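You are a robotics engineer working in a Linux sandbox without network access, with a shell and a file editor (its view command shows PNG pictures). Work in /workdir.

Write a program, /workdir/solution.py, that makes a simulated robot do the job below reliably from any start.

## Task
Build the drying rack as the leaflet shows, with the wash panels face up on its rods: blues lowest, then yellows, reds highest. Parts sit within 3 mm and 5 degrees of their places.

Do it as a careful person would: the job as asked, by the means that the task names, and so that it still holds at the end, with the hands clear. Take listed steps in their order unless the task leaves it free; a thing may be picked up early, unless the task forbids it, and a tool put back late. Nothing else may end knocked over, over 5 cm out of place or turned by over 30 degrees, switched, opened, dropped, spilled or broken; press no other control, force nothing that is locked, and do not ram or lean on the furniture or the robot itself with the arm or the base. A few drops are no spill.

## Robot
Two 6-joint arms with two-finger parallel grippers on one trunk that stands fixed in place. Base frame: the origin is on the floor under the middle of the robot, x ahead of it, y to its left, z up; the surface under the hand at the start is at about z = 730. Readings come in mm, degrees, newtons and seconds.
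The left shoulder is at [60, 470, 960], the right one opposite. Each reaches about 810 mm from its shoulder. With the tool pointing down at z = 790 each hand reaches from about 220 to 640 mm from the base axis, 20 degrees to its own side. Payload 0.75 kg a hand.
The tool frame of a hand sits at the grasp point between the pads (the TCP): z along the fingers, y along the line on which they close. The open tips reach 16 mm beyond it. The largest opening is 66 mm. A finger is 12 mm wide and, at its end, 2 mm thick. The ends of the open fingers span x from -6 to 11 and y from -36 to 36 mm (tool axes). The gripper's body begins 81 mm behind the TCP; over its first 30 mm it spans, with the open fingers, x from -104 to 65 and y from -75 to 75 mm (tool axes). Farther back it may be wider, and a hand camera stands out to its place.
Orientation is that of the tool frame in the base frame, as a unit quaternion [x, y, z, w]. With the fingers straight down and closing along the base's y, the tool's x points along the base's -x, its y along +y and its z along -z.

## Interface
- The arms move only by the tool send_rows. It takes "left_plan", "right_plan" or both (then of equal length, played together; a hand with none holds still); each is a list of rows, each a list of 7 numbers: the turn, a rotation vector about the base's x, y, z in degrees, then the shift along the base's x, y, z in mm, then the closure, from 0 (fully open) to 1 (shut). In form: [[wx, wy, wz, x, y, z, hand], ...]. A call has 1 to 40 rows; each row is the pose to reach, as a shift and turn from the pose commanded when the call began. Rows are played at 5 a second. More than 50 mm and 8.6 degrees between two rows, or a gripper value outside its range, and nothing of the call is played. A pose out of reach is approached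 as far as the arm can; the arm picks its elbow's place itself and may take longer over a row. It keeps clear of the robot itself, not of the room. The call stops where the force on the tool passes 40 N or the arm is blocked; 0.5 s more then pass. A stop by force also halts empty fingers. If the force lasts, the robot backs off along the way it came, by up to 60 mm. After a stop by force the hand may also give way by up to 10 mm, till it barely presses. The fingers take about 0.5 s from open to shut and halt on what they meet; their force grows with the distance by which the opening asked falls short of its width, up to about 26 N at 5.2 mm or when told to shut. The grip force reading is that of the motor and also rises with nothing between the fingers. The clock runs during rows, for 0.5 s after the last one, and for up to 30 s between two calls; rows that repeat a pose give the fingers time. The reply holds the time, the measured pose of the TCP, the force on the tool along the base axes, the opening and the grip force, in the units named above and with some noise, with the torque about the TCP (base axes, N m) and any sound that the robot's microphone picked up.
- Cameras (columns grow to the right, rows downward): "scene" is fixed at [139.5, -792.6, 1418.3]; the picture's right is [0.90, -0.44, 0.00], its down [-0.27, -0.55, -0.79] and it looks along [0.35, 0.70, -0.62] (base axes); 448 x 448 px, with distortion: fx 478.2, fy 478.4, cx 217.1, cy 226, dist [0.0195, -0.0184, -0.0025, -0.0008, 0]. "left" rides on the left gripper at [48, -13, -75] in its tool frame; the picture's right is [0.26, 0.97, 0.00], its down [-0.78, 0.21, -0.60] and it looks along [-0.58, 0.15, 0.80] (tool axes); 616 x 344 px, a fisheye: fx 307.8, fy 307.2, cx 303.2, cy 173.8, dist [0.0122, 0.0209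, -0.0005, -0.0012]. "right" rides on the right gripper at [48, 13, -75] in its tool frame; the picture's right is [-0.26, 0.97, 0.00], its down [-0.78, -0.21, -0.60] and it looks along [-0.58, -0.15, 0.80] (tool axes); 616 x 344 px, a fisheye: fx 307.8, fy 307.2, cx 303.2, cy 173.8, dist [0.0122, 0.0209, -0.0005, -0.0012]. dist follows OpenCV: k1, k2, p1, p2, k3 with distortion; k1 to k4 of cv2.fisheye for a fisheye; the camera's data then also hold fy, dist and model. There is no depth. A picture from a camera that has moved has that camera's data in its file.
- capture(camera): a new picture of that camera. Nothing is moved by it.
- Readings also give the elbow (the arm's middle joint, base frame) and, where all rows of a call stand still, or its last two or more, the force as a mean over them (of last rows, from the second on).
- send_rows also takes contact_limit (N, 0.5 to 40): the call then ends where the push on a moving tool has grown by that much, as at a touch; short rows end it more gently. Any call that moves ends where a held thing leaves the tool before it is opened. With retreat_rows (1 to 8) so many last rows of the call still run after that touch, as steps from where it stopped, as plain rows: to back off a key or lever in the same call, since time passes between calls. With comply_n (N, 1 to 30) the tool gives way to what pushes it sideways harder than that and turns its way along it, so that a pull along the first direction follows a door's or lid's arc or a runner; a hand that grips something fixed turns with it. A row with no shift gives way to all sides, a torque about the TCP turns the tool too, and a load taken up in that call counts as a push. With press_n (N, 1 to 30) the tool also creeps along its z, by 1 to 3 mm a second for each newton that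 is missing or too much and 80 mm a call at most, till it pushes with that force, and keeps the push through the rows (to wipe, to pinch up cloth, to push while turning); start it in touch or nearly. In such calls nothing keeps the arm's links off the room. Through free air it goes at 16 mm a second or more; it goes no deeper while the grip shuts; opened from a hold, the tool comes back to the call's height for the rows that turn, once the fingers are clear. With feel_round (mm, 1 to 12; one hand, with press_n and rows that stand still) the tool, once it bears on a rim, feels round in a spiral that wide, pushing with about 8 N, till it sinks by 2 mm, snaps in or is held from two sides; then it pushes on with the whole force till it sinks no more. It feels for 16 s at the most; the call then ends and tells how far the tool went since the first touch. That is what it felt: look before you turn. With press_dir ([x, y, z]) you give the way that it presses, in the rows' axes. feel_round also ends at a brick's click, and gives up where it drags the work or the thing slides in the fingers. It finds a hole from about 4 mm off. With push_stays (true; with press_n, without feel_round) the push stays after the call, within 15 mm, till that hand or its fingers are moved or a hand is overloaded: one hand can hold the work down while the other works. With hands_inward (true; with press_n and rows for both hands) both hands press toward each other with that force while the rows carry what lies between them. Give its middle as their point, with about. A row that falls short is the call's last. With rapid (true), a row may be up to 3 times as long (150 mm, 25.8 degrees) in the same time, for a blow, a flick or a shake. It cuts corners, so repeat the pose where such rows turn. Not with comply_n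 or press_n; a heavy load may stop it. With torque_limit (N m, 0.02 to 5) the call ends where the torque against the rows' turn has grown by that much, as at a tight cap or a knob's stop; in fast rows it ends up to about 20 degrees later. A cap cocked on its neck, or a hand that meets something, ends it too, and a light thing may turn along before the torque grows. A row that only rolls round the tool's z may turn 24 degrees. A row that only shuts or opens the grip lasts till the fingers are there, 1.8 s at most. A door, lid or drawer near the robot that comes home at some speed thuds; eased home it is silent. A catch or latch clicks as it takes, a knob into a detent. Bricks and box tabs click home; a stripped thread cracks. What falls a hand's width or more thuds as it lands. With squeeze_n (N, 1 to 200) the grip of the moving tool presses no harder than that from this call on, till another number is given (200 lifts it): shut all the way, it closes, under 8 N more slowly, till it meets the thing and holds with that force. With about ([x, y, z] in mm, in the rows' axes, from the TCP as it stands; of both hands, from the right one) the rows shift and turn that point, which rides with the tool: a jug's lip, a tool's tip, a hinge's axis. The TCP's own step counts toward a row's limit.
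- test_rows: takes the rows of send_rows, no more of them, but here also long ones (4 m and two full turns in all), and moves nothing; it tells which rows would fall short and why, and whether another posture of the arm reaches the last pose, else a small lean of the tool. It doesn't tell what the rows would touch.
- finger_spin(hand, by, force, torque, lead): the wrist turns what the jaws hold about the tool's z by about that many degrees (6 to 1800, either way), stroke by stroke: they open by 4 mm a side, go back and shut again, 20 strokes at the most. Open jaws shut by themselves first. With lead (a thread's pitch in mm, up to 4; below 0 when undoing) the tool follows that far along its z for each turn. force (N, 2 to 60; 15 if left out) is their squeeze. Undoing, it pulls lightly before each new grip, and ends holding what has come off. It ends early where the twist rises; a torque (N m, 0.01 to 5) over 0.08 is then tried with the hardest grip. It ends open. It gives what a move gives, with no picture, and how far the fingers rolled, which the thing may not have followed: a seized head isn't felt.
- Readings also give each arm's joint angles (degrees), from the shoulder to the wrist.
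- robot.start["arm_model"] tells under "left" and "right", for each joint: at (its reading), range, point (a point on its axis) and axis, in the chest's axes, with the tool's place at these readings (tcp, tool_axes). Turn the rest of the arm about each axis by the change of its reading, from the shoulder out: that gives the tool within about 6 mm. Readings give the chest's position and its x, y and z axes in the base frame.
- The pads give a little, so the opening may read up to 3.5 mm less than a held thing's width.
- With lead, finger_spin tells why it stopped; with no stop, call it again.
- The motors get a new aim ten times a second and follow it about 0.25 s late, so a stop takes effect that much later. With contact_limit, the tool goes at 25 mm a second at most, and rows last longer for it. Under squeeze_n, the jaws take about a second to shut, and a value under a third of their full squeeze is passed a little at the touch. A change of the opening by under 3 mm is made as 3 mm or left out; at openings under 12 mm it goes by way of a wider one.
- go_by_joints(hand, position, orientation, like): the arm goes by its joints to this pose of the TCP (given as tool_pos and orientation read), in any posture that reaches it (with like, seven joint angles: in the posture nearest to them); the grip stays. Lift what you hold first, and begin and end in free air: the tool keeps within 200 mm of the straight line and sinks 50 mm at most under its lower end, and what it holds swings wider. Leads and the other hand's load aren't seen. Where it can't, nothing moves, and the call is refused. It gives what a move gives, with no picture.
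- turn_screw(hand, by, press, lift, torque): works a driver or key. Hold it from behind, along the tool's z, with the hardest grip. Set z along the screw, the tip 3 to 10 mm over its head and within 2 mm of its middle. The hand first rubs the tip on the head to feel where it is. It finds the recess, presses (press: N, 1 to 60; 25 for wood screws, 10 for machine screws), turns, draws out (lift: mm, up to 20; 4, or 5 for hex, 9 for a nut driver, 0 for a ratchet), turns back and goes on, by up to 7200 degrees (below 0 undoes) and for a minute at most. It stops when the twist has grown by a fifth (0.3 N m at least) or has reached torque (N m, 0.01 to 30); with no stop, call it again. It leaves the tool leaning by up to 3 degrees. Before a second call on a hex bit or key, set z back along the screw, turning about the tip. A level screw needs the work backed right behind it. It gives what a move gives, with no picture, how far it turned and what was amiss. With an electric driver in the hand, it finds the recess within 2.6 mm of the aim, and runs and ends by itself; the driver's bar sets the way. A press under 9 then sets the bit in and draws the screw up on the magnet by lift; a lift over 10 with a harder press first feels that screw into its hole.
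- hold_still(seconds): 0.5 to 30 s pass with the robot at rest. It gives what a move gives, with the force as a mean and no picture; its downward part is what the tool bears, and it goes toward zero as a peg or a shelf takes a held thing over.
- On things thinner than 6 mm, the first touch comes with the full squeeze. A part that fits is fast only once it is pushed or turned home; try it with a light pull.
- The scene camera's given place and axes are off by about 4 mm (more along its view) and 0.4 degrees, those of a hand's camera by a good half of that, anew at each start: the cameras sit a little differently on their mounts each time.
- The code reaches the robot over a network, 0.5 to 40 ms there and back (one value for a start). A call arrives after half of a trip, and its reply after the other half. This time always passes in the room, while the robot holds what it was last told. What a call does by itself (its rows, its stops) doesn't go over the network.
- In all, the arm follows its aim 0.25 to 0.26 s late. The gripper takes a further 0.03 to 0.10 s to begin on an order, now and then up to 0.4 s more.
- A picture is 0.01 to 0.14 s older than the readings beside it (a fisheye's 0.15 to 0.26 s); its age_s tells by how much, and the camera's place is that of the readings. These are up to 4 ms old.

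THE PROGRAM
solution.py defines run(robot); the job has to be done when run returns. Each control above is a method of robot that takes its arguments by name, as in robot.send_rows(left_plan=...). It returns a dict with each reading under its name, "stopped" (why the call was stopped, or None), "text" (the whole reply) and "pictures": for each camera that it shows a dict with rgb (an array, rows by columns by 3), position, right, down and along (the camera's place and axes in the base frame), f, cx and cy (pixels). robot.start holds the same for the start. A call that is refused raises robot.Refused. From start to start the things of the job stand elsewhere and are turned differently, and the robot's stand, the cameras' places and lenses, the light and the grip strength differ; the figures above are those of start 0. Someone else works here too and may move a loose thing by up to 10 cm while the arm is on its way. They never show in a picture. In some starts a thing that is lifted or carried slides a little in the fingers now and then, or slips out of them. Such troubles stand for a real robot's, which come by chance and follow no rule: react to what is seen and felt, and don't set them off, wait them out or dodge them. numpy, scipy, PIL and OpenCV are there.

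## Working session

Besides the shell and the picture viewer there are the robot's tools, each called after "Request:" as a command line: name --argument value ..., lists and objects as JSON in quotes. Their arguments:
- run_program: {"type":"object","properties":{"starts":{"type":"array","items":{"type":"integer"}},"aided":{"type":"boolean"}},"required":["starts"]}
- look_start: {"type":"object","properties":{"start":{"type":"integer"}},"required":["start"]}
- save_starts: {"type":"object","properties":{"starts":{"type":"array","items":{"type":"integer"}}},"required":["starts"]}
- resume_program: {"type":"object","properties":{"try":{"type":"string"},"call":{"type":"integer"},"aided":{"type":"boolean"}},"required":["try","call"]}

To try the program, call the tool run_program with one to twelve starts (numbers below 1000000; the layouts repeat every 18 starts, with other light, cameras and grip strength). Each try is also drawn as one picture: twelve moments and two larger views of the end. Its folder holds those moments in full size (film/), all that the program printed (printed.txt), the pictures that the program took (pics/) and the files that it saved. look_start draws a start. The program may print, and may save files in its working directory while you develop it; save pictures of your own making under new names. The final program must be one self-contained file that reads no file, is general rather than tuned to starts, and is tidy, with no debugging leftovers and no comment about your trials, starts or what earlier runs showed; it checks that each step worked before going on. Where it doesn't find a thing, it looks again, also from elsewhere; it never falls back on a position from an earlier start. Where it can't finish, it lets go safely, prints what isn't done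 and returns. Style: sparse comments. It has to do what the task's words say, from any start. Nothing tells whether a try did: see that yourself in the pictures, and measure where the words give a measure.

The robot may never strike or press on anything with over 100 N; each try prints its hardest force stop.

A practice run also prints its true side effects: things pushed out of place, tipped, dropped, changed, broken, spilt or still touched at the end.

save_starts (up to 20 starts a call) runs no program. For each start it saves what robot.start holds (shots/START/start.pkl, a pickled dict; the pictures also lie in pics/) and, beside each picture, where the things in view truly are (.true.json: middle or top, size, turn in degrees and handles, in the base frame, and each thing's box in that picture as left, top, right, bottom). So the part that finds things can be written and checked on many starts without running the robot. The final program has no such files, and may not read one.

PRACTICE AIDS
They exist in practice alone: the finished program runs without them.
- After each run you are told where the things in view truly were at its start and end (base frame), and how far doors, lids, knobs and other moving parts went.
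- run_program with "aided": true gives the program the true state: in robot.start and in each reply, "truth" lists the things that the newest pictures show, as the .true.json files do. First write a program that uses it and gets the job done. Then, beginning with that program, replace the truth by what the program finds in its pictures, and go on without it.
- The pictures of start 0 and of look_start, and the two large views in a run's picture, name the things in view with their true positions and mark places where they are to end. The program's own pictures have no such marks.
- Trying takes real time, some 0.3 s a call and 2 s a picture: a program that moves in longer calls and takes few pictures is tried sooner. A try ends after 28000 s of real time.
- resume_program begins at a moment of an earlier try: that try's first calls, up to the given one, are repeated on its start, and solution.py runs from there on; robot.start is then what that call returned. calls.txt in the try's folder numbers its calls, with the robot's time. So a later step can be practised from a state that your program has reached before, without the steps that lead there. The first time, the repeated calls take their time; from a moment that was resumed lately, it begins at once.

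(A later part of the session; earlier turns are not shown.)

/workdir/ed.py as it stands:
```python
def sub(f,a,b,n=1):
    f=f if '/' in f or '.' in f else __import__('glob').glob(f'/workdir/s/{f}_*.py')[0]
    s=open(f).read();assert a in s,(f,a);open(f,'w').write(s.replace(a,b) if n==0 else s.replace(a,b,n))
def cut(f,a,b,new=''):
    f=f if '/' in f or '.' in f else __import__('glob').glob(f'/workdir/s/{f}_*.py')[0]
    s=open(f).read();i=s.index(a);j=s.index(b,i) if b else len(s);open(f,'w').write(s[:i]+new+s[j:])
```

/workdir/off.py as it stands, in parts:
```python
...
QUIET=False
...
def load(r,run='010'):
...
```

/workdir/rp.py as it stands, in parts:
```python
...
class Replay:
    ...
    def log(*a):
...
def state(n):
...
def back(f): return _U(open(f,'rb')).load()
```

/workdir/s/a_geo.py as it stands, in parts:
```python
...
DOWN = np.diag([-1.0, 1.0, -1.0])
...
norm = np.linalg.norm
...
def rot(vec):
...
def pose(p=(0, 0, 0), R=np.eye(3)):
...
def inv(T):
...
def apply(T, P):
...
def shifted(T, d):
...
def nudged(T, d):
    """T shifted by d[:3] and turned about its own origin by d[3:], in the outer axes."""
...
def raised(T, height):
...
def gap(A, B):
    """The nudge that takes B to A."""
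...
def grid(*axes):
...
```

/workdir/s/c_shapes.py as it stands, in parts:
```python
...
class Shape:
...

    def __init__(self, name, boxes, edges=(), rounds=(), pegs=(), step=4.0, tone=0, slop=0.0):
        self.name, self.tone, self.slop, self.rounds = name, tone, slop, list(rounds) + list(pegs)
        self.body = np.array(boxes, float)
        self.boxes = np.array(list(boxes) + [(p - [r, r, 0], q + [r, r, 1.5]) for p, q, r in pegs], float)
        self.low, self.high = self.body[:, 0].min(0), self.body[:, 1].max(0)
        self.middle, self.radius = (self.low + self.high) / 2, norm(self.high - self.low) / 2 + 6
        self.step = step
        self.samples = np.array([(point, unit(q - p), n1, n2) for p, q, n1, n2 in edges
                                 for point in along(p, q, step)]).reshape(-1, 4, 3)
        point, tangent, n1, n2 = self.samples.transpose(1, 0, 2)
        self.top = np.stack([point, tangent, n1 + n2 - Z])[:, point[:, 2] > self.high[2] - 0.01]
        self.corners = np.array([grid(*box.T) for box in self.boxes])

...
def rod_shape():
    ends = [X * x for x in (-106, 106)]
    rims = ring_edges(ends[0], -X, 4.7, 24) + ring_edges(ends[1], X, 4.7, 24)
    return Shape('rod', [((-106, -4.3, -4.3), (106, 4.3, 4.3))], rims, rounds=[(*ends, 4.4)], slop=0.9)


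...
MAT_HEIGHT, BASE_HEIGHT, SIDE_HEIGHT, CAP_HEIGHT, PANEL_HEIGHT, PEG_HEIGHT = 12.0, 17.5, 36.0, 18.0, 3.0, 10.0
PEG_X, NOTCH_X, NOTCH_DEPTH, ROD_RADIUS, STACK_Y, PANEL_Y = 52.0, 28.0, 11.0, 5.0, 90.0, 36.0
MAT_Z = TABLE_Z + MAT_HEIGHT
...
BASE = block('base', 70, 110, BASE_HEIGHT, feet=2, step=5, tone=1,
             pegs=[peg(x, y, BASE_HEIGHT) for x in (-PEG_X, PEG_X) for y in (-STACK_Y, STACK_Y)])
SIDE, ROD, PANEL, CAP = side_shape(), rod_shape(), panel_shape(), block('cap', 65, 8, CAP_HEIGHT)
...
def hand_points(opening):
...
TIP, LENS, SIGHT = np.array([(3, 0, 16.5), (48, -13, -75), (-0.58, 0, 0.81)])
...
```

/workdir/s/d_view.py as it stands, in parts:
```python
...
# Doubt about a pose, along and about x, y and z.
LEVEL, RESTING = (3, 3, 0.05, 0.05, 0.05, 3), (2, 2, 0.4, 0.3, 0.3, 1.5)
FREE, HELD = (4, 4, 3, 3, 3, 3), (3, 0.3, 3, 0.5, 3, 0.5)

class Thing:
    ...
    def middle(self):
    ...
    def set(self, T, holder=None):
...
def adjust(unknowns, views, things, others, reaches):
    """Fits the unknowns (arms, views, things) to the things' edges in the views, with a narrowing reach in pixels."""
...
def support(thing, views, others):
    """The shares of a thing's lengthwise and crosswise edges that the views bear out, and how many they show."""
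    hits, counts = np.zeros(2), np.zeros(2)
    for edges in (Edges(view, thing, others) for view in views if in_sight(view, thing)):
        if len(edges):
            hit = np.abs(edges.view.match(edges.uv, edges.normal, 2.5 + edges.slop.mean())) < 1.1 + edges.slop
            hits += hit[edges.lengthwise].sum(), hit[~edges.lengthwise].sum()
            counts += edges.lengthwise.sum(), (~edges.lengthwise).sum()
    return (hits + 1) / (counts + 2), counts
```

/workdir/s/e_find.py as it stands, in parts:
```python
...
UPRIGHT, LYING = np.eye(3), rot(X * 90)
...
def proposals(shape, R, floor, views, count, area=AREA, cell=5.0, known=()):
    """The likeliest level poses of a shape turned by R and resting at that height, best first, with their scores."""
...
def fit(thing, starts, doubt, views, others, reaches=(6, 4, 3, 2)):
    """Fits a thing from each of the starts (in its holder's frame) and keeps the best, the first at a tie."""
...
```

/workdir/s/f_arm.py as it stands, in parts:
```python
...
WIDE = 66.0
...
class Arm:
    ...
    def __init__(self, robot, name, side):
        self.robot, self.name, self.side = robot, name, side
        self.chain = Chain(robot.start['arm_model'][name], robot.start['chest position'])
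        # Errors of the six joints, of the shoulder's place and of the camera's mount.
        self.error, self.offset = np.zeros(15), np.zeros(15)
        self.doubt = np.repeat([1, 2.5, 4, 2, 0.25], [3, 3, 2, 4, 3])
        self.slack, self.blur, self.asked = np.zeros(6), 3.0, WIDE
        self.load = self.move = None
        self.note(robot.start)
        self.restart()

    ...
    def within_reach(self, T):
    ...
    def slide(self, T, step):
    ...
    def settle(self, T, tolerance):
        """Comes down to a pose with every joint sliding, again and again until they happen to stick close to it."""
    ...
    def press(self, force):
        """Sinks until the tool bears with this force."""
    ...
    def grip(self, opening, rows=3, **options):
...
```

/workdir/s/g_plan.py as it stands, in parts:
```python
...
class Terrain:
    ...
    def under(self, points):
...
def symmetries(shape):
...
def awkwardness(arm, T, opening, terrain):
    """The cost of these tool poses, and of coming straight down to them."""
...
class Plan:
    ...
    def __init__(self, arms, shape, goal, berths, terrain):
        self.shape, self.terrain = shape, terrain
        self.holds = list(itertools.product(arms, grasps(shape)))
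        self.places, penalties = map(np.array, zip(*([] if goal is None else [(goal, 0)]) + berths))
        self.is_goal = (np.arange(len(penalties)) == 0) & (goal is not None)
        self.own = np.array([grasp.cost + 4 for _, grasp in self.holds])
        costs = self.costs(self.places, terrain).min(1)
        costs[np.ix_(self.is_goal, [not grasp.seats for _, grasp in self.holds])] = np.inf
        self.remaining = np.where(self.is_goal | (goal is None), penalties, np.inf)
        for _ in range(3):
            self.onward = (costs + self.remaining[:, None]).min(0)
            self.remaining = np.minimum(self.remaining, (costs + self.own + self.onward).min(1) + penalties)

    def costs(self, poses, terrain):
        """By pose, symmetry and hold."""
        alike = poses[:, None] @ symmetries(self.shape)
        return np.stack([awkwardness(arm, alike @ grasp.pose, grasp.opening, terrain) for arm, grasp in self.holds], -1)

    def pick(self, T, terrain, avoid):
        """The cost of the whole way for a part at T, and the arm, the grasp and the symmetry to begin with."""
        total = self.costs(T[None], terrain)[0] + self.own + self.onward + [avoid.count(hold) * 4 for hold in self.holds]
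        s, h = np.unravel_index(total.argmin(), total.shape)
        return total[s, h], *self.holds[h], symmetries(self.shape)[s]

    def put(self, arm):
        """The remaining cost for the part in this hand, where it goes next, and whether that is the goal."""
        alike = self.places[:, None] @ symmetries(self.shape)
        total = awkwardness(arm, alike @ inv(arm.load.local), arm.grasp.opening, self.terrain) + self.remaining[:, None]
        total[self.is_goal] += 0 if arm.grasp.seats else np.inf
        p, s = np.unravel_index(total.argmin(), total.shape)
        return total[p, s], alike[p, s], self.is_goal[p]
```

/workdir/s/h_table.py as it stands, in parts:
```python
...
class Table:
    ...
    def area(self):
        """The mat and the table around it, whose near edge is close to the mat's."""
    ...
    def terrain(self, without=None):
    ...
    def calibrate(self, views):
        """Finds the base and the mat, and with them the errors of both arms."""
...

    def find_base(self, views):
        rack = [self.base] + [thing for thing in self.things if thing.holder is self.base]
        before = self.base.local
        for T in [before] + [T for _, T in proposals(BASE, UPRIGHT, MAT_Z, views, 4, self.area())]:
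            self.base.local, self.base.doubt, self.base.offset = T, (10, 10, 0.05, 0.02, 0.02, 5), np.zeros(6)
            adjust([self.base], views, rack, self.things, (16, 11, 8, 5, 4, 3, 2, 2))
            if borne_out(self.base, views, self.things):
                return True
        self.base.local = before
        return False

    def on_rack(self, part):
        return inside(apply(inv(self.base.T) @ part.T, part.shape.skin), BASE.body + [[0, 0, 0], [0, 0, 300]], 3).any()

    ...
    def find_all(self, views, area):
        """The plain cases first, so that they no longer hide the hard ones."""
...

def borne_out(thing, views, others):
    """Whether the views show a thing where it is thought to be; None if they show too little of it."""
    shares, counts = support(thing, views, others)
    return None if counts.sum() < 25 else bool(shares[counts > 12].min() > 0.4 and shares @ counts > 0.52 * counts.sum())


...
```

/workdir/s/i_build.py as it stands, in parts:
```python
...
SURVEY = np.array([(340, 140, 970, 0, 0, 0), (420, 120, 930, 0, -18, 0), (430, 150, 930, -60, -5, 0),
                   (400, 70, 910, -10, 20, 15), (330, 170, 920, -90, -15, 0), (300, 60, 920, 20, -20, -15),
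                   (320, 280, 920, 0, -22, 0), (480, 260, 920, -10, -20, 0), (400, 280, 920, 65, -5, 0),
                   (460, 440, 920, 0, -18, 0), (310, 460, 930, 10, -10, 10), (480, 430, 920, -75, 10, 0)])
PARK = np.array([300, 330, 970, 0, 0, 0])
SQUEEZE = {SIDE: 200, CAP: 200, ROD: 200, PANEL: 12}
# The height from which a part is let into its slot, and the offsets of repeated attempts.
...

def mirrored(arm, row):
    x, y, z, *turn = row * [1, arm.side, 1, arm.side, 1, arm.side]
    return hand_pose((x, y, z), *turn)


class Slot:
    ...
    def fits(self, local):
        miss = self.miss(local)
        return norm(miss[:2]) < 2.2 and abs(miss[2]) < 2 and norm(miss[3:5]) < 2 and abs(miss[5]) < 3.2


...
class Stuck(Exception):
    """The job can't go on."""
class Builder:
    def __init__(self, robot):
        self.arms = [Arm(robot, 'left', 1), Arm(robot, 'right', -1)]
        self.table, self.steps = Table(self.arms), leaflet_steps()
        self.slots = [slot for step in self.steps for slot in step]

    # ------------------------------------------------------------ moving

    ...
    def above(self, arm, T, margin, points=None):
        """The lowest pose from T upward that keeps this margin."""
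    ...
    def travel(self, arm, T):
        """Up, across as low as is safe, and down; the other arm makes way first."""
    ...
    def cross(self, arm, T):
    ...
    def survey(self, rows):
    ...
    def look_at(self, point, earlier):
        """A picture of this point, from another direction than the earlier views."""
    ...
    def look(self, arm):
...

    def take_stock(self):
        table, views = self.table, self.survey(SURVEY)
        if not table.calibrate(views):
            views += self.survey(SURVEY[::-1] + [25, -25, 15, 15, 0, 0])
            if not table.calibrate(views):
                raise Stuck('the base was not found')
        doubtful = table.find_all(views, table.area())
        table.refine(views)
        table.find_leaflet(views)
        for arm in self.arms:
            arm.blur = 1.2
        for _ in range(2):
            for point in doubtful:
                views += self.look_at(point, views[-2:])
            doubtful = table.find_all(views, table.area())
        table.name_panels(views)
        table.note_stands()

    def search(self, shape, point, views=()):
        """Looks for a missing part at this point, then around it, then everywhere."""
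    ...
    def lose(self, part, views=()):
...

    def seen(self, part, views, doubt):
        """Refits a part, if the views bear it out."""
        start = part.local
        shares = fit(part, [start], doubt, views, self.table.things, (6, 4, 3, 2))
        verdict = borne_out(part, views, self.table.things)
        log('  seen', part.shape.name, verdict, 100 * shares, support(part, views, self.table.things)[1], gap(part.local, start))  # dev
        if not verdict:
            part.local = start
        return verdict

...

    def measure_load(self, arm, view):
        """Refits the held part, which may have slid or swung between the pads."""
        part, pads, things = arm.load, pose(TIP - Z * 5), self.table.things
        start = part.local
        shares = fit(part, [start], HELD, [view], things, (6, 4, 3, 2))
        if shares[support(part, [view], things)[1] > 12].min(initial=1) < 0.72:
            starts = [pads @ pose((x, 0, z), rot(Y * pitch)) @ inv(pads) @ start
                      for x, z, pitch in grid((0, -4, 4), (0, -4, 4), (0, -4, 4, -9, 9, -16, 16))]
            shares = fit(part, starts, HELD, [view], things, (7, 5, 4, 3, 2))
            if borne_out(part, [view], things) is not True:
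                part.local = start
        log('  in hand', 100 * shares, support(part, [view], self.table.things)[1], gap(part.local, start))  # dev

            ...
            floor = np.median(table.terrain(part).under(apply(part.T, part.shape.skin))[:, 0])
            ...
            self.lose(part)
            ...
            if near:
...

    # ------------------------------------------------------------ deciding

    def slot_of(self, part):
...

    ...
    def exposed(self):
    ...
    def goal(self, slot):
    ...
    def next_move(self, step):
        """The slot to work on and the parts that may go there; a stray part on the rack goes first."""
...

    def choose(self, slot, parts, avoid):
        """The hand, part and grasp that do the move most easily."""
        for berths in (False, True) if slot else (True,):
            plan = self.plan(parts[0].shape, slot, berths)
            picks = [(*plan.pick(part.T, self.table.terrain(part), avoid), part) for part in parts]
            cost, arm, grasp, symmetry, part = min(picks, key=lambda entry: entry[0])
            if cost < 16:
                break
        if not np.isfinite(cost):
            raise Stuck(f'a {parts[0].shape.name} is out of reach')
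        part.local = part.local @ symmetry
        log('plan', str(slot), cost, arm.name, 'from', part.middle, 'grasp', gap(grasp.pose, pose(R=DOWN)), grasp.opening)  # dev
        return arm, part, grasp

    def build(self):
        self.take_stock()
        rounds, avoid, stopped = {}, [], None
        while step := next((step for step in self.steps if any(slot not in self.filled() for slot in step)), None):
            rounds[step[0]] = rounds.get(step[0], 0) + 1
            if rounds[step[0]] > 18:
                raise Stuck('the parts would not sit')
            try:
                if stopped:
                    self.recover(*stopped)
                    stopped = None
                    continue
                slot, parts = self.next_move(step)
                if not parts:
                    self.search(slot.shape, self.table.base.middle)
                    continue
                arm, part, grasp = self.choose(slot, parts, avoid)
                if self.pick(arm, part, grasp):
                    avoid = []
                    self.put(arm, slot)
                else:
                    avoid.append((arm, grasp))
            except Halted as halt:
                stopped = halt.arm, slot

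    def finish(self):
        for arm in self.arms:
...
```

```bash
cd /workdir; export OMP_NUM_THREADS=1; cat >> t8.py <<'E'
    P=[(t,min(truth,key=lambda u:norm(np.array(u['centre'])[:2]-t.middle[:2]))) for t in tb.things[2:]]
    P=[(t,np.array(u['centre'])[:2]) for t,u in P if norm(np.array(u['centre'])[:2]-t.middle[:2])<15 and (t.shape is not SIDE or u['tilt']==0)]
    A=lambda p:np.array([[1,0,-p[1]/1000],[0,1,p[0]/1000]])
    Q=[(t,u) for t,u in P if t.shape is not ROD];x=np.linalg.lstsq(np.vstack([A(u) for t,u in Q]),np.concatenate([t.middle[:2]-u for t,u in Q]),rcond=None)[0]
    print('   rods',*[t.middle[:2]-u-A(u)@x for t,u in P if t.shape is ROD],'others sd',np.std([t.middle[:2]-u-A(u)@x for t,u in Q],0))
    print('   ',[tuple(a[2].astype(int))+(int(a[3]),) for a in L if a[0]=='  found' and a[1]=='rod'].__repr__().replace('np.int64',''))
E
(python t8.py 0 19 38 61 80 > o1.txt &  python t8.py 100 120 140 161 > o2.txt; wait); cat o1.txt o2.txt | sed 's/  */ /g; s/[()]//g' | cut -c1-220
```

```text
0 [76.2 87.7] leaflet [143.5 71.7 1.6] 38s 22 12 []
 s56/35/41 s58/30/42 s50/37/39 *r59/54/99 *r60/61/93 r55/58/91 *r74/45/88 *r61/47/90 *r66/46/86 r56/39/62 r54/34/60 r55/58/91 *r58/60/79
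 ['phth', 195, 'gamb', 47, 'ultr', 240, 'scar', 6, 'rose', 341, 'lemo', 59]
 rods [-0.5 -0. ] [ 0.8 -0.2] [ 1.1 -0.5] [-0.6 -0.2] [ 0.8 -0.1] others sd [0.1 0.3]
 [59, 54, 99, 60, 61, 93, 55, 58, 91, 74, 45, 88, 61, 47, 90, 66, 46, 86, 56, 39, 62, 54, 34, 60, 55, 58, 91, 58, 60, 79]
19 [85. 87.6] leaflet [163.5 48.4 4.1] 23s 22 12 []
 *p83/65/43 *s87/85/43 s64/35/33 s55/37/37 s52/30/36 *r85/64/89 *r80/57/90 *r76/52/83 *r73/49/85 *r71/58/82 *r62/54/86 *s76/70/32
 ['scar', 5, 'phth', 191, 'ultr', 242, 'gamb', 53, 'rose', 337, 'lemo', 60]
 rods [-0.2 0. ] [-0.1 0. ] [-0.2 -0.4] [1.6 0.3] [0.6 0.2] others sd [0.1 0.3]
 [85, 64, 89, 80, 57, 90, 76, 52, 83, 73, 49, 85, 71, 58, 82, 62, 54, 86]
38 [83.4 87. ] leaflet [158.5 50.7 4.1] 43s 22 10 []
 s63/39/39 s58/43/36 s57/31/34 *r82/57/104 *r66/68/103 *r66/48/96 *r79/53/90 r56/58/92 r57/57/92 r52/40/70 r46/35/68 r56/58/92 r57/57/92 *r70/44/83 *r70/43/73
 ['ultr', 237, 'rose', 340, 'phth', 197, 'gamb', 44, 'scar', 4, 'lemo', 58]
 rods [0.8 0.4] [0.5 0.2] [0.3 0.1] [0.9 0.5] [-0.6 1.1] others sd [0.1 0.2]
 [82, 57, 104, 66, 68, 103, 66, 48, 96, 79, 53, 90, 56, 58, 92, 57, 57, 92, 52, 40, 70, 46, 35, 68, 56, 58, 92, 57, 57, 92, 70, 44, 83, 70, 43, 73]
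61 [84.2 89.1] leaflet [159.4 44.2 0. ] 30s 22 11 []
 *r96/66/89 *r73/60/92 *r82/45/93 *r71/60/90 r85/37/88 *r71/41/91 r58/13/38 r68/14/32 r85/37/88 *r82/47/79
 ['phth', 194, 'ultr', 240, 'scar', 6, 'gamb', 51, 'lemo', 61, 'rose', 344]
 rods [ 0.1 -0.3] [-0.4 -0.4] [ 0.8 -0.6] [ 0.6 -0.3] [-1.6 0.6] others sd [0.1 0.2]
 [96, 66, 89, 73, 60, 92, 82, 45, 93, 71, 60, 90, 85, 37, 88, 71, 41, 91, 58, 13, 38, 68, 14, 32, 85, 37, 88, 82, 47, 79]
80 [85. 84.7] leaflet [123.1 77.6 0.1] 25s 22 12 []
 *s81/83/44 s59/36/42 s57/36/41 s52/28/36 *r70/63/94 *r77/55/93 *r82/63/87 *r72/57/89 *r64/53/88 *r60/51/87
 ['phth', 193, 'scar', 6, 'ultr', 240, 'gamb', 54, 'lemo', 61, 'rose', 340]
 rods [-0.2 -0.1] [ 0.1 -0. ] [0.6 0.1] [-0.6 -0.2] [-0.4 -0.4] [-0.6 -0.4] others sd [0.1 0.3]
 [70, 63, 94, 77, 55, 93, 82, 63, 87, 72, 57, 89, 64, 53, 88, 60, 51, 87]
100 [87.6 93. ] leaflet [152.6 105.4 -7.5] 24s 22 12 []
 s58/40/41 s58/41/39 s55/26/39 *r94/50/95 *r90/63/87 *r82/60/87 *r86/57/85 *r75/49/91
 ['ultr', 238, 'scar', 5, 'gamb', 56, 'phth', 196, 'lemo', 60, 'rose', 337]
 rods [ 0.3 -0.5] [ 0.2 -0.4] [ 0.2 -0.4] [ 0.2 -0.1] [ 0.1 -0.2] others sd [0.1 0.1]
 [94, 50, 95, 93, 73, 86, 90, 63, 87, 82, 60, 87, 86, 57, 85, 75, 49, 91]
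120 [91.9 81.3] leaflet [156.3 -67.2 -5.5] 31s 20 9 [array[472.3, 285.8, 753.5], array[351.4, 2.8, 753.5]]
 *r68/57/91 *r77/50/89 *r66/53/86 r57/52/85 r53/60/82 r57/55/81 r45/38/61 r39/35/63 r57/52/85 r53/60/82 r57/55/81 r77/63/69 *r72/40/76 r98/47/60 r75/35/68 r87/35/63 r94/68/44 r70/51/52 r97/50/40 r94/30/43 r70/31/39 r72/2
 ['gamb', 48, 'ultr', 237, 'phth', 197, 'scar', 4, 'rose', 337, 'lemo', 64]
 rods [0.4 0.2] [0.8 0.2] [1.3 0.3] [-0.4 -0.1] others sd [0.1 0.2]
 [68, 57, 91, 77, 50, 89, 66, 53, 86, 57, 52, 85, 53, 60, 82, 57, 55, 81, 45, 38, 61, 39, 35, 63, 57, 52, 85, 53, 60, 82, 57, 55, 81, 77, 63, 69, 72, 40, 76, 98, 47, 60, 75, 35, 68, 87, 35, 63, 94, 68, 44, 70, 51, 52, 97
140 [85.6 87.8] leaflet [164.1 -6.8 -5.4] 26s 22 12 []
 s59/37/42 s56/35/37 s53/29/38 *r78/62/97 *r73/63/98 *r71/55/93 *r77/53/89 *r67/55/87 *r64/42/91
 ['ultr', 238, 'gamb', 45, 'scar', 5, 'rose', 341, 'phth', 197, 'lemo', 60]
 rods [ 1. -0.2] [ 0.5 -0.1] [ 0.2 -0.2] [0.8 0.1] [-0.9 -0.3] others sd [0.1 0.2]
 [78, 62, 97, 73, 63, 98, 71, 55, 93, 77, 53, 89, 67, 55, 87, 64, 42, 91]
161 [90.9 91.8] leaflet [164. -10.4 4.1] 42s 22 11 []
 s70/38/43 s71/34/39 s64/30/40 s59/30/37 *r76/55/92 *r71/52/89 *r69/51/84 *r67/56/83 *r68/52/84 r53/52/83 r44/45/58 r48/21/59 *s83/90/41 *s84/84/34 r53/52/83 *r62/43/74
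 ['scar', 5, 'rose', 346, 'lemo', 54, 'phth', 194, 'gamb', 39, 'ultr', 240]
 rods [-1.3 -0.2] [-1.3 -0. ] [ 1.6 -0.3] [-0.1 0.2] [0.5 0.2] others sd [0.1 0.2]
 [76, 55, 92, 71, 52, 89, 69, 51, 84, 67, 56, 83, 68, 52, 84, 53, 52, 83, 44, 45, 58, 48, 21, 59, 53, 52, 83, 62, 43, 74]
```

```bash
cd /workdir; cat > e2.py <<'E'
from ed import *
sub('c',"def __init__(self, name, boxes, edges=(), rounds=(), pegs=(), step=4.0, tone=0, slop=0.0):\n        self.name, self.tone, self.slop, self.rounds = name, tone, slop, list(rounds) + list(pegs)",
"def __init__(self, name, boxes, edges=(), rounds=(), pegs=(), step=4.0, tone=0, slop=0.0, contrast=1.0):\n        self.name, self.tone, self.slop, self.contrast = name, tone, slop, np.array(contrast)\n        self.rounds = list(rounds) + list(pegs)")
sub('c',"rounds=[(*ends, 4.4)], slop=0.9)","rounds=[(*ends, 4.4)], slop=0.9, contrast=(0.75, 0.62))")
sub('d',"    return (hits + 1) / (counts + 2), counts","    return (hits / thing.shape.contrast + 1) / (counts + 2), counts")
sub('d',"LEVEL, RESTING = (3, 3, 0.05, 0.05, 0.05, 3), (2, 2, 0.4, 0.3, 0.3, 1.5)\n","LEVEL, RESTING, IN_NOTCH = (3, 3, 0.05, 0.05, 0.05, 3), (2, 2, 0.4, 0.3, 0.3, 1.5), (0.2, 2, 0.1, 0.05, 0.05, 0.1)\n")
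cut('h',"def borne_out",None,'''def borne_out(things, views, others):
    """Whether the views show these things where they are thought to be; None if they show too little of them."""
    hits, counts = np.sum([(shares * counts, counts) for shares, counts in (support(t, views, others) for t in things)], 0)
    if counts.sum() < 25:
        return None
    return bool((hits > 0.38 * counts)[counts > 12].all() and hits.sum() > 0.5 * counts.sum())


def certain(shape, shares, score):
    """Whether edges and colours leave no doubt that a thing is there."""
    return shares.min() > 0.53 and shares.mean() > (0.6 if shape is PANEL else 0.66) and score > (0.72 if shape is ROD else 0.25)

''')
cut('h',"    def find_base","    def on_rack",'''    def rack(self):
        return [self.base] + [thing for thing in self.things if thing.holder is self.base and thing.shape is not ROD]

    def align_to_rack(self, views, without):
        for view in views:
            view.offset = np.zeros(6)
        adjust(views, views, [thing for thing in self.rack() if thing is not without], self.things, (3, 2, 2))

    def find_base(self, views):
        before = self.base.local
        for T in [before] + [T for _, T in proposals(BASE, UPRIGHT, MAT_Z, views, 4, self.area())]:
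            self.base.local, self.base.doubt, self.base.offset = T, (10, 10, 0.05, 0.02, 0.02, 5), np.zeros(6)
            adjust([self.base], views, self.rack(), self.things, (16, 11, 8, 5, 4, 3, 2, 2))
            if borne_out(self.rack(), views, self.things):
                return True
        self.base.local = before
        return False

''')
sub('f',"self.load = self.move = None","self.load = None")
cut('g',"        for _ in range(3):\n            self.onward",None,'''        for _ in range(3):
            ways = costs + self.remaining[:, None]
            self.onward, self.direct = ways.min(0), self.is_goal[ways.argmin(0)]
            self.remaining = np.minimum(self.remaining, (costs + self.own + self.onward).min(1) + penalties)

    def costs(self, poses, terrain):
        """By pose, symmetry and hold."""
        alike = poses[:, None] @ symmetries(self.shape)
        return np.stack([awkwardness(arm, alike @ grasp.pose, grasp.opening, terrain) for arm, grasp in self.holds], -1)

    def pick(self, part, terrain, avoid):
        """The cost of the whole way for this part, and the move to begin with."""
        total = self.costs(part.T[None], terrain)[0] + self.own + self.onward + [avoid.count(hold) * 4 for hold in self.holds]
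        s, h = np.unravel_index(total.argmin(), total.shape)
        return total[s, h], Move(part, *self.holds[h], symmetries(self.shape)[s], self.direct[h])

    def put(self, move):
        """The remaining cost for the part in the hand, where it goes next, and whether that is the goal."""
        alike = self.places[:, None] @ symmetries(self.shape)
        total = awkwardness(move.arm, alike @ inv(move.part.local), move.grasp.opening, self.terrain) + self.remaining[:, None]
        total[self.is_goal] += 0 if move.grasp.seats else np.inf
        p, s = np.unravel_index(total.argmin(), total.shape)
        return total[p, s], alike[p, s], self.is_goal[p]


class Move:
    """One part's way from a grip to a release."""

    def __init__(self, part, arm, grasp, symmetry, direct):
        self.part, self.arm, self.grasp, self.symmetry, self.direct = part, arm, grasp, symmetry, direct
        self.slot = self.origin = None

''')
# builder
cut('i',"SQUEEZE =","def mirrored",'''SQUEEZE = {SIDE: 200, CAP: 200, ROD: 200, PANEL: 200}
# The height from which a part is let into its slot, and the axes along which the slot doesn't guide it.
ENTRY = {SIDE: PEG_HEIGHT + 2.5, CAP: PEG_HEIGHT + 2.5, ROD: NOTCH_DEPTH + 2, PANEL: 1}
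LOOSE = {SIDE: np.zeros(3), CAP: np.zeros(3), ROD: Y, PANEL: X + Y}
DITHER = np.array([0 * X, 0 * X, -X, X, Y, -Y])


''')
sub('i',"        return norm(miss[:2]) < 2.2 and abs(miss[2]) < 2 and norm(miss[3:5]) < 2 and abs(miss[5]) < 3.2",
"""        return (norm(miss[:3] * LOOSE[self.shape]) < 2.1 and norm(miss[:2]) < 4 and abs(miss[2]) < 2.2
                and norm(miss[3:5]) < 2 and abs(miss[5]) < 3.2)""")
cut('i',"    def take_stock","        doubtful = table.find_all(views, table.area())\n        table.refine",'''    def take_stock(self):
        table = self.table
        for attempt in range(3):
            views = self.survey(SURVEY + np.array([12, -12, 8, 8, 0, 0]) * attempt)
            if table.calibrate(views):
                break
        else:
            raise Stuck('the base was not found')
''')
cut('i',"    def seen(","    def measure_load",'''    def seen(self, part, views, keep=0):
        """Refits a part if the views bear it out; a change of less than `keep` is left out."""
        start, things = part.local, self.table.things
        doubt = IN_NOTCH if part.shape is ROD and part.holder else RESTING
        if fit(part, [start], doubt, views, things).min() < 0.65:
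            fit(part, [shifted(start, d * doubt[:3]) for d in grid((0, -2, 2), (0, -2, 2), [0])], doubt, views, things)
        verdict = borne_out([part], views, things)
        log('  seen', part.shape.name, verdict, 100 * support(part, views, things)[0], support(part, views, things)[1], gap(part.local, start))  # dev
        if not verdict or norm(gap(part.local, start)) < keep:
            part.local = start
        return verdict

    def check_base(self, views):
        """Finds the base again if it has been moved; says whether it was in its place."""
        table, fresh = self.table, []
        if borne_out(table.rack(), views, table.things) is not False:
            return True
        log('base amiss')  # dev
        for turn in range(6):
            fresh += self.look_at(table.base.middle + rot(Z * 72 * turn) @ X * 70 * (turn > 0), fresh)
            if turn and table.find_base(fresh):
                return False
        raise Stuck('the base was lost')

    def inspect(self, part, neighbours=()):
        """Checks where a part is and that its neighbours have stayed, from more sides while there is doubt."""
        table, views, doubtful = self.table, [], [part, *neighbours]
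        for turn in range(3):
            first, earlier = doubtful[0], list(views)
            for point in apply(first.T, [-100 * X, 100 * X]) if first.shape is ROD else [first.middle]:
                views += self.look_at(point, earlier)
            if not self.check_base(views):
                views = self.look_at(first.middle, [])
            if part.holder:
                table.align_to_rack(views, first)
            verdicts = {other: self.seen(other, views, 0 if other is part else 1.6) for other in doubtful}
            doubtful = [other for other, verdict in verdicts.items() if verdict is False or verdict is None and other is part
                        or other.holder and not self.slot_of(other)]
            if not doubtful:
                return
        for other in doubtful:
            if verdicts[other] is False:
                self.lose(other, views)

''')
sub('i',"borne_out(part, [view], things) is not True","borne_out([part], [view], things) is not True")
cut('i',"    def pick(self","    # ------------------------------------------------------------ deciding",'''    def pick(self, move):
        arm, part, grasp = move.arm, move.part, move.grasp
        part.local = part.local @ move.symmetry
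        self.travel(arm, self.above(arm, raised(part.T @ grasp.pose @ pose(Z * -25), 40), -1))
        before, view = part.T, self.look(arm)
        if not self.seen(part, [view]):
            self.inspect(part)
            if part not in self.table.things or norm(gap(part.T, before)) > 6:
                return False
        T = part.T @ grasp.pose
        arm.asked = grasp.opening
        top = apply(part.T, part.shape.body.reshape(-1, 3))[:, 2].max()
        hover = raised(T, max(self.above(arm, T, 3, hand_points(grasp.opening))[2, 3] - T[2, 3], top + 3 - apply(T, TIP)[0, 2]))
        self.travel(arm, raised(hover, 15))
        if self.reach_down(arm, hover, T, 1.0 if grasp.seats else 0.55):
            arm.grip(0, 5, squeeze_n=SQUEEZE[part.shape])
            log('  gripped', arm.opening, gap(T, arm.T))  # dev
        if not -4.5 < arm.opening - grasp.width < 2:
            self.release(arm, grasp.opening)
            return False
        # The pads centre the part and square it to the hand.
        contact = pose(apply(grasp.pose, TIP)[0])
        nominal = inv(grasp.pose) @ contact
        shift = gap(inv(arm.T) @ part.T @ contact, nominal) * [1, 0, 1, 0, 1, 0]
        move.origin = arm.T, part.T
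        part.holder, part.local, arm.load = arm, nudged(nominal, shift) @ inv(contact), part
        arm.slide(arm.within_reach(raised(arm.T, 30)), 8)
        return True

    def reach_down(self, arm, hover, T, tolerance):
        """Lowers the open fingers to T; says whether they got there."""
        lead = np.zeros(3)
        for attempt in range(4):
            arm.settle(shifted(hover, lead * [1, 1, 0]), 1.3 * tolerance)
            arm.slide(shifted(T, lead), 6)
            miss = gap(T, arm.T)[:3]
            log('  down', gap(T, arm.T))  # dev
            if norm(miss) < tolerance * (2.7 + 0.3 * attempt):
                return True
            lead = np.clip(lead + 0.7 * miss, -4, 4)
            arm.slide(hover, 8)
        return False

    def release(self, arm, opening):
        part, arm.load = arm.load, None
        if part:
            part.set(part.T)
            part.since = self.table.pictures + 1
        arm.grip(opening, 4)
        arm.slide(arm.within_reach(raised(arm.meant, 28)), 8)
        self.cross(arm, self.above(arm, arm.meant, -1, hand_points(WIDE)))
        arm.asked = WIDE

    def destination(self, move):
        """The poses of the tool and of the held part at its next place, and whether that is its slot."""
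        for berths in (False, True) if move.slot else (True,):
            cost, T, final = self.plan(move.part.shape, move.slot, berths).put(move)
            if cost < (25 if move.direct else 9):
                break
        log('  to', final, cost, T[:3, 3])  # dev
        return (T @ inv(move.part.local), T, final) if np.isfinite(cost) else (*move.origin, False)

    def lower(self, arm, tool, entry, tolerance):
        """Sets the held part down with the tool at this pose."""
        self.travel(arm, raised(tool, entry + 15))
        arm.settle(raised(tool, entry), tolerance)
        if arm.load.shape is not PANEL:
            arm.press(3)

    def put(self, move):
        """Brings the held part to its slot, or to a berth: on the way, or if it won't go in."""
        arm, part, shape = move.arm, move.part, move.part.shape
        loose, lead = LOOSE[shape], np.zeros(3)
        self.measure_load(arm, self.look(arm))
        for attempt in range(len(DITHER) + 1):
            move.slot = move.slot if attempt < len(DITHER) else None
            self.travel(arm, self.above(arm, self.destination(move)[0] @ pose(SIGHT * -100), -1))
            view = self.look(arm)
            self.measure_load(arm, view)
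            self.check_base([view])
            tool, T, final = self.destination(move)
            if not final:
                self.lower(arm, tool, min(ENTRY[shape], 6), 1.5)
                break
            self.lower(arm, shifted(tool, lead + DITHER[attempt] * (1 - loose)), ENTRY[shape], 0.75)
            miss = gap(part.T, T)
            log('  put', miss)  # dev
            if miss[2] < 3 and norm(miss[:3] * loose) < 1.2 + 0.15 * attempt:
                T = shifted(T, miss[:3] * loose)
                break
            lead -= 0.5 * miss[:3] * loose
            arm.slide(raised(tool, ENTRY[shape] + 15), 6)
        self.release(arm, move.grasp.opening)
        neighbours = self.exposed() if final else []
        part.set(T, self.table.base if final else None)
        self.inspect(part, [other for other in neighbours if other is not part])
        log('  placed', move.slot.miss(inv(self.table.base.T) @ part.T) if final else part.middle)  # dev

    def recover(self, arm, move):
        """After a stop: puts down what is still held, or finds what has fallen and checks what it may have hit."""
        part, table = arm.load, self.table
        if part and arm.opening > move.grasp.width - 5:
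            arm.slide(arm.within_reach(raised(arm.T, 30)), 8)
        else:
            self.release(arm, max(arm.opening, 30))
        if move and move.arm.load:
            self.put(move)
        elif part:
            floor = np.median(table.terrain(part).under(apply(part.T, part.shape.skin))[:, 0])
            part.set(raised(part.T, floor + 10 - part.middle[2]))
            self.lose(part)
            near = [other for other in table.things[2:] if norm(other.middle - part.middle) < 110
                    and (other in self.exposed() or not self.slot_of(other))]
            if near:
                self.inspect(near[0], near[1:])

''')
cut('i',"    def choose(",None,'''    def choose(self, slot, parts, avoid):
        """The easiest move that brings one of these parts toward the slot, or with no slot off the rack."""
        for berths in (False, True) if slot else (True,):
            plan = self.plan(parts[0].shape, slot, berths)
            cost, move = min((plan.pick(part, self.table.terrain(part), avoid) for part in parts), key=lambda entry: entry[0])
            if cost < 16:
                break
        if not np.isfinite(cost):
            raise Stuck(f'a {parts[0].shape.name} is out of reach')
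        move.slot = slot
        log('plan', str(slot), cost, move.direct, move.arm.name, 'from', move.part.middle, 'grasp', gap(move.grasp.pose, pose(R=DOWN)), move.grasp.opening)  # dev
        return move

    def build(self):
        self.take_stock()
        rounds, avoid, stopped = {}, [], None
        while step := next((step for step in self.steps if any(slot not in self.filled() for slot in step)), None):
            rounds[step[0]] = rounds.get(step[0], 0) + 1
            if rounds[step[0]] > 18:
                raise Stuck('the parts would not sit')
            try:
                if stopped:
                    self.recover(stopped, self.move)
                    stopped = None
                    continue
                slot, parts = self.next_move(step)
                if not parts:
                    self.search(slot.shape, self.table.base.middle)
                    continue
                self.move = self.choose(slot, parts, avoid)
                avoid.append((self.move.arm, self.move.grasp))
                if self.pick(self.move):
                    self.put(self.move)
                    if norm(self.move.part.T[:3, 3] - self.move.origin[1][:3, 3]) > 8:
                        avoid = []
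            except Halted as halt:
                stopped = halt.arm

    def finish(self):
        """Puts back what is still held, and takes the hands away."""
        for arm in self.arms:
            for attempt in range(3):
                try:
                    if arm.load and arm.opening > 3:
                        self.lower(arm, self.move.origin[0], 6, 2)
                    if arm.load:
                        self.release(arm, self.move.grasp.opening)
                    self.cross(arm, mirrored(arm, PARK))
                    break
                except Halted:
                    continue


def run(robot):
    builder = Builder(robot)
    try:
        builder.build()
    except (Stuck, Halted, robot.Refused) as reason:
        filled = builder.filled() if builder.table.base else {}
        print(f'Stopped: {reason}. Not in place:', '; '.join(str(slot) for slot in builder.slots if slot not in filled))
    builder.finish()
''')
sub('i',"        self.slots = [slot for step in self.steps for slot in step]\n","        self.slots = [slot for step in self.steps for slot in step]\n        self.move = None\n")
E
python e2.py; export OMP_NUM_THREADS=1; cat > t21.py <<'E'
exec(open('rp.py').read())
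B,VIEWS=back('v/st17_0.pkl')
tb=B.table
V={v.number:v for v,_ in VIEWS}
rods=[t for t in tb.things if t.shape is ROD and t.holder]
for ns in ([50],[51],[52],[53],[54],[55],[53,54]):
    for r in rods:
        l=r.local;vs=[V[n] for n in ns];tb.align_to_rack(vs,r);QUIET=True;v=B.seen(r,vs);print(ns,v,r.local[:3,3],100*support(r,vs,tb.things)[0],support(r,vs,tb.things)[1]);r.local=l
for n in (45,46):
    v,S=state(n);t=[t for t in S if t.holder][0];tb.things=S;v.arm.load=t;QUIET=False;B.measure_load(v.arm,v)
E
python t21.py
```

```text
[50] True [-28.3  -0.6  47.5] [126.3 131.9] [97. 22.]
[50] True [27.9  2.3 47.5] [131.3 145.3] [79. 22.]
[51] True [-28.3  -1.   47.5] [130.3 144.2] [97. 11.]
[51] True [27.9  0.8 47.5] [129.2 125.1] [102.  22.]
[52] True [-28.2  -0.5  47.5] [124.9 148.9] [97. 16.]
[52] True [28.   3.  47.5] [129.6 118.4] [79. 22.]
[53] True [-28.2  -0.7  47.5] [126.5 122.4] [42. 12.]
[53] True [27.8  2.5 47.5] [121.9 110.8] [71. 12.]
[54] True [-28.1  -0.2  47.5] [130.8 122.4] [64. 12.]
[54] True [27.9  3.4 47.5] [127.6 110.8] [74. 12.]
[55] True [-28.2  -1.   47.5] [129.9 142.7] [86. 10.]
[55] True [27.9  2.1 47.5] [129.2 133.9] [104.  12.]
[53, 54] True [-28.1  -0.3  47.5] [131.8 109.3] [106.  24.]
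[53, 54] True [27.9  2.7 47.5] [125.  103.1] [146.  24.]
  in hand [125.4  50. ] [19.  0.] [-0.2 -0.  -1.2  0.  -0.5  0.1]
  in hand [124.6  50. ] [17.  0.] [-0.1  0.1 -0.3  0.   0.   0.1]
```

```bash
cd /workdir; python mk.py dev
```

```text
1531 lines
```

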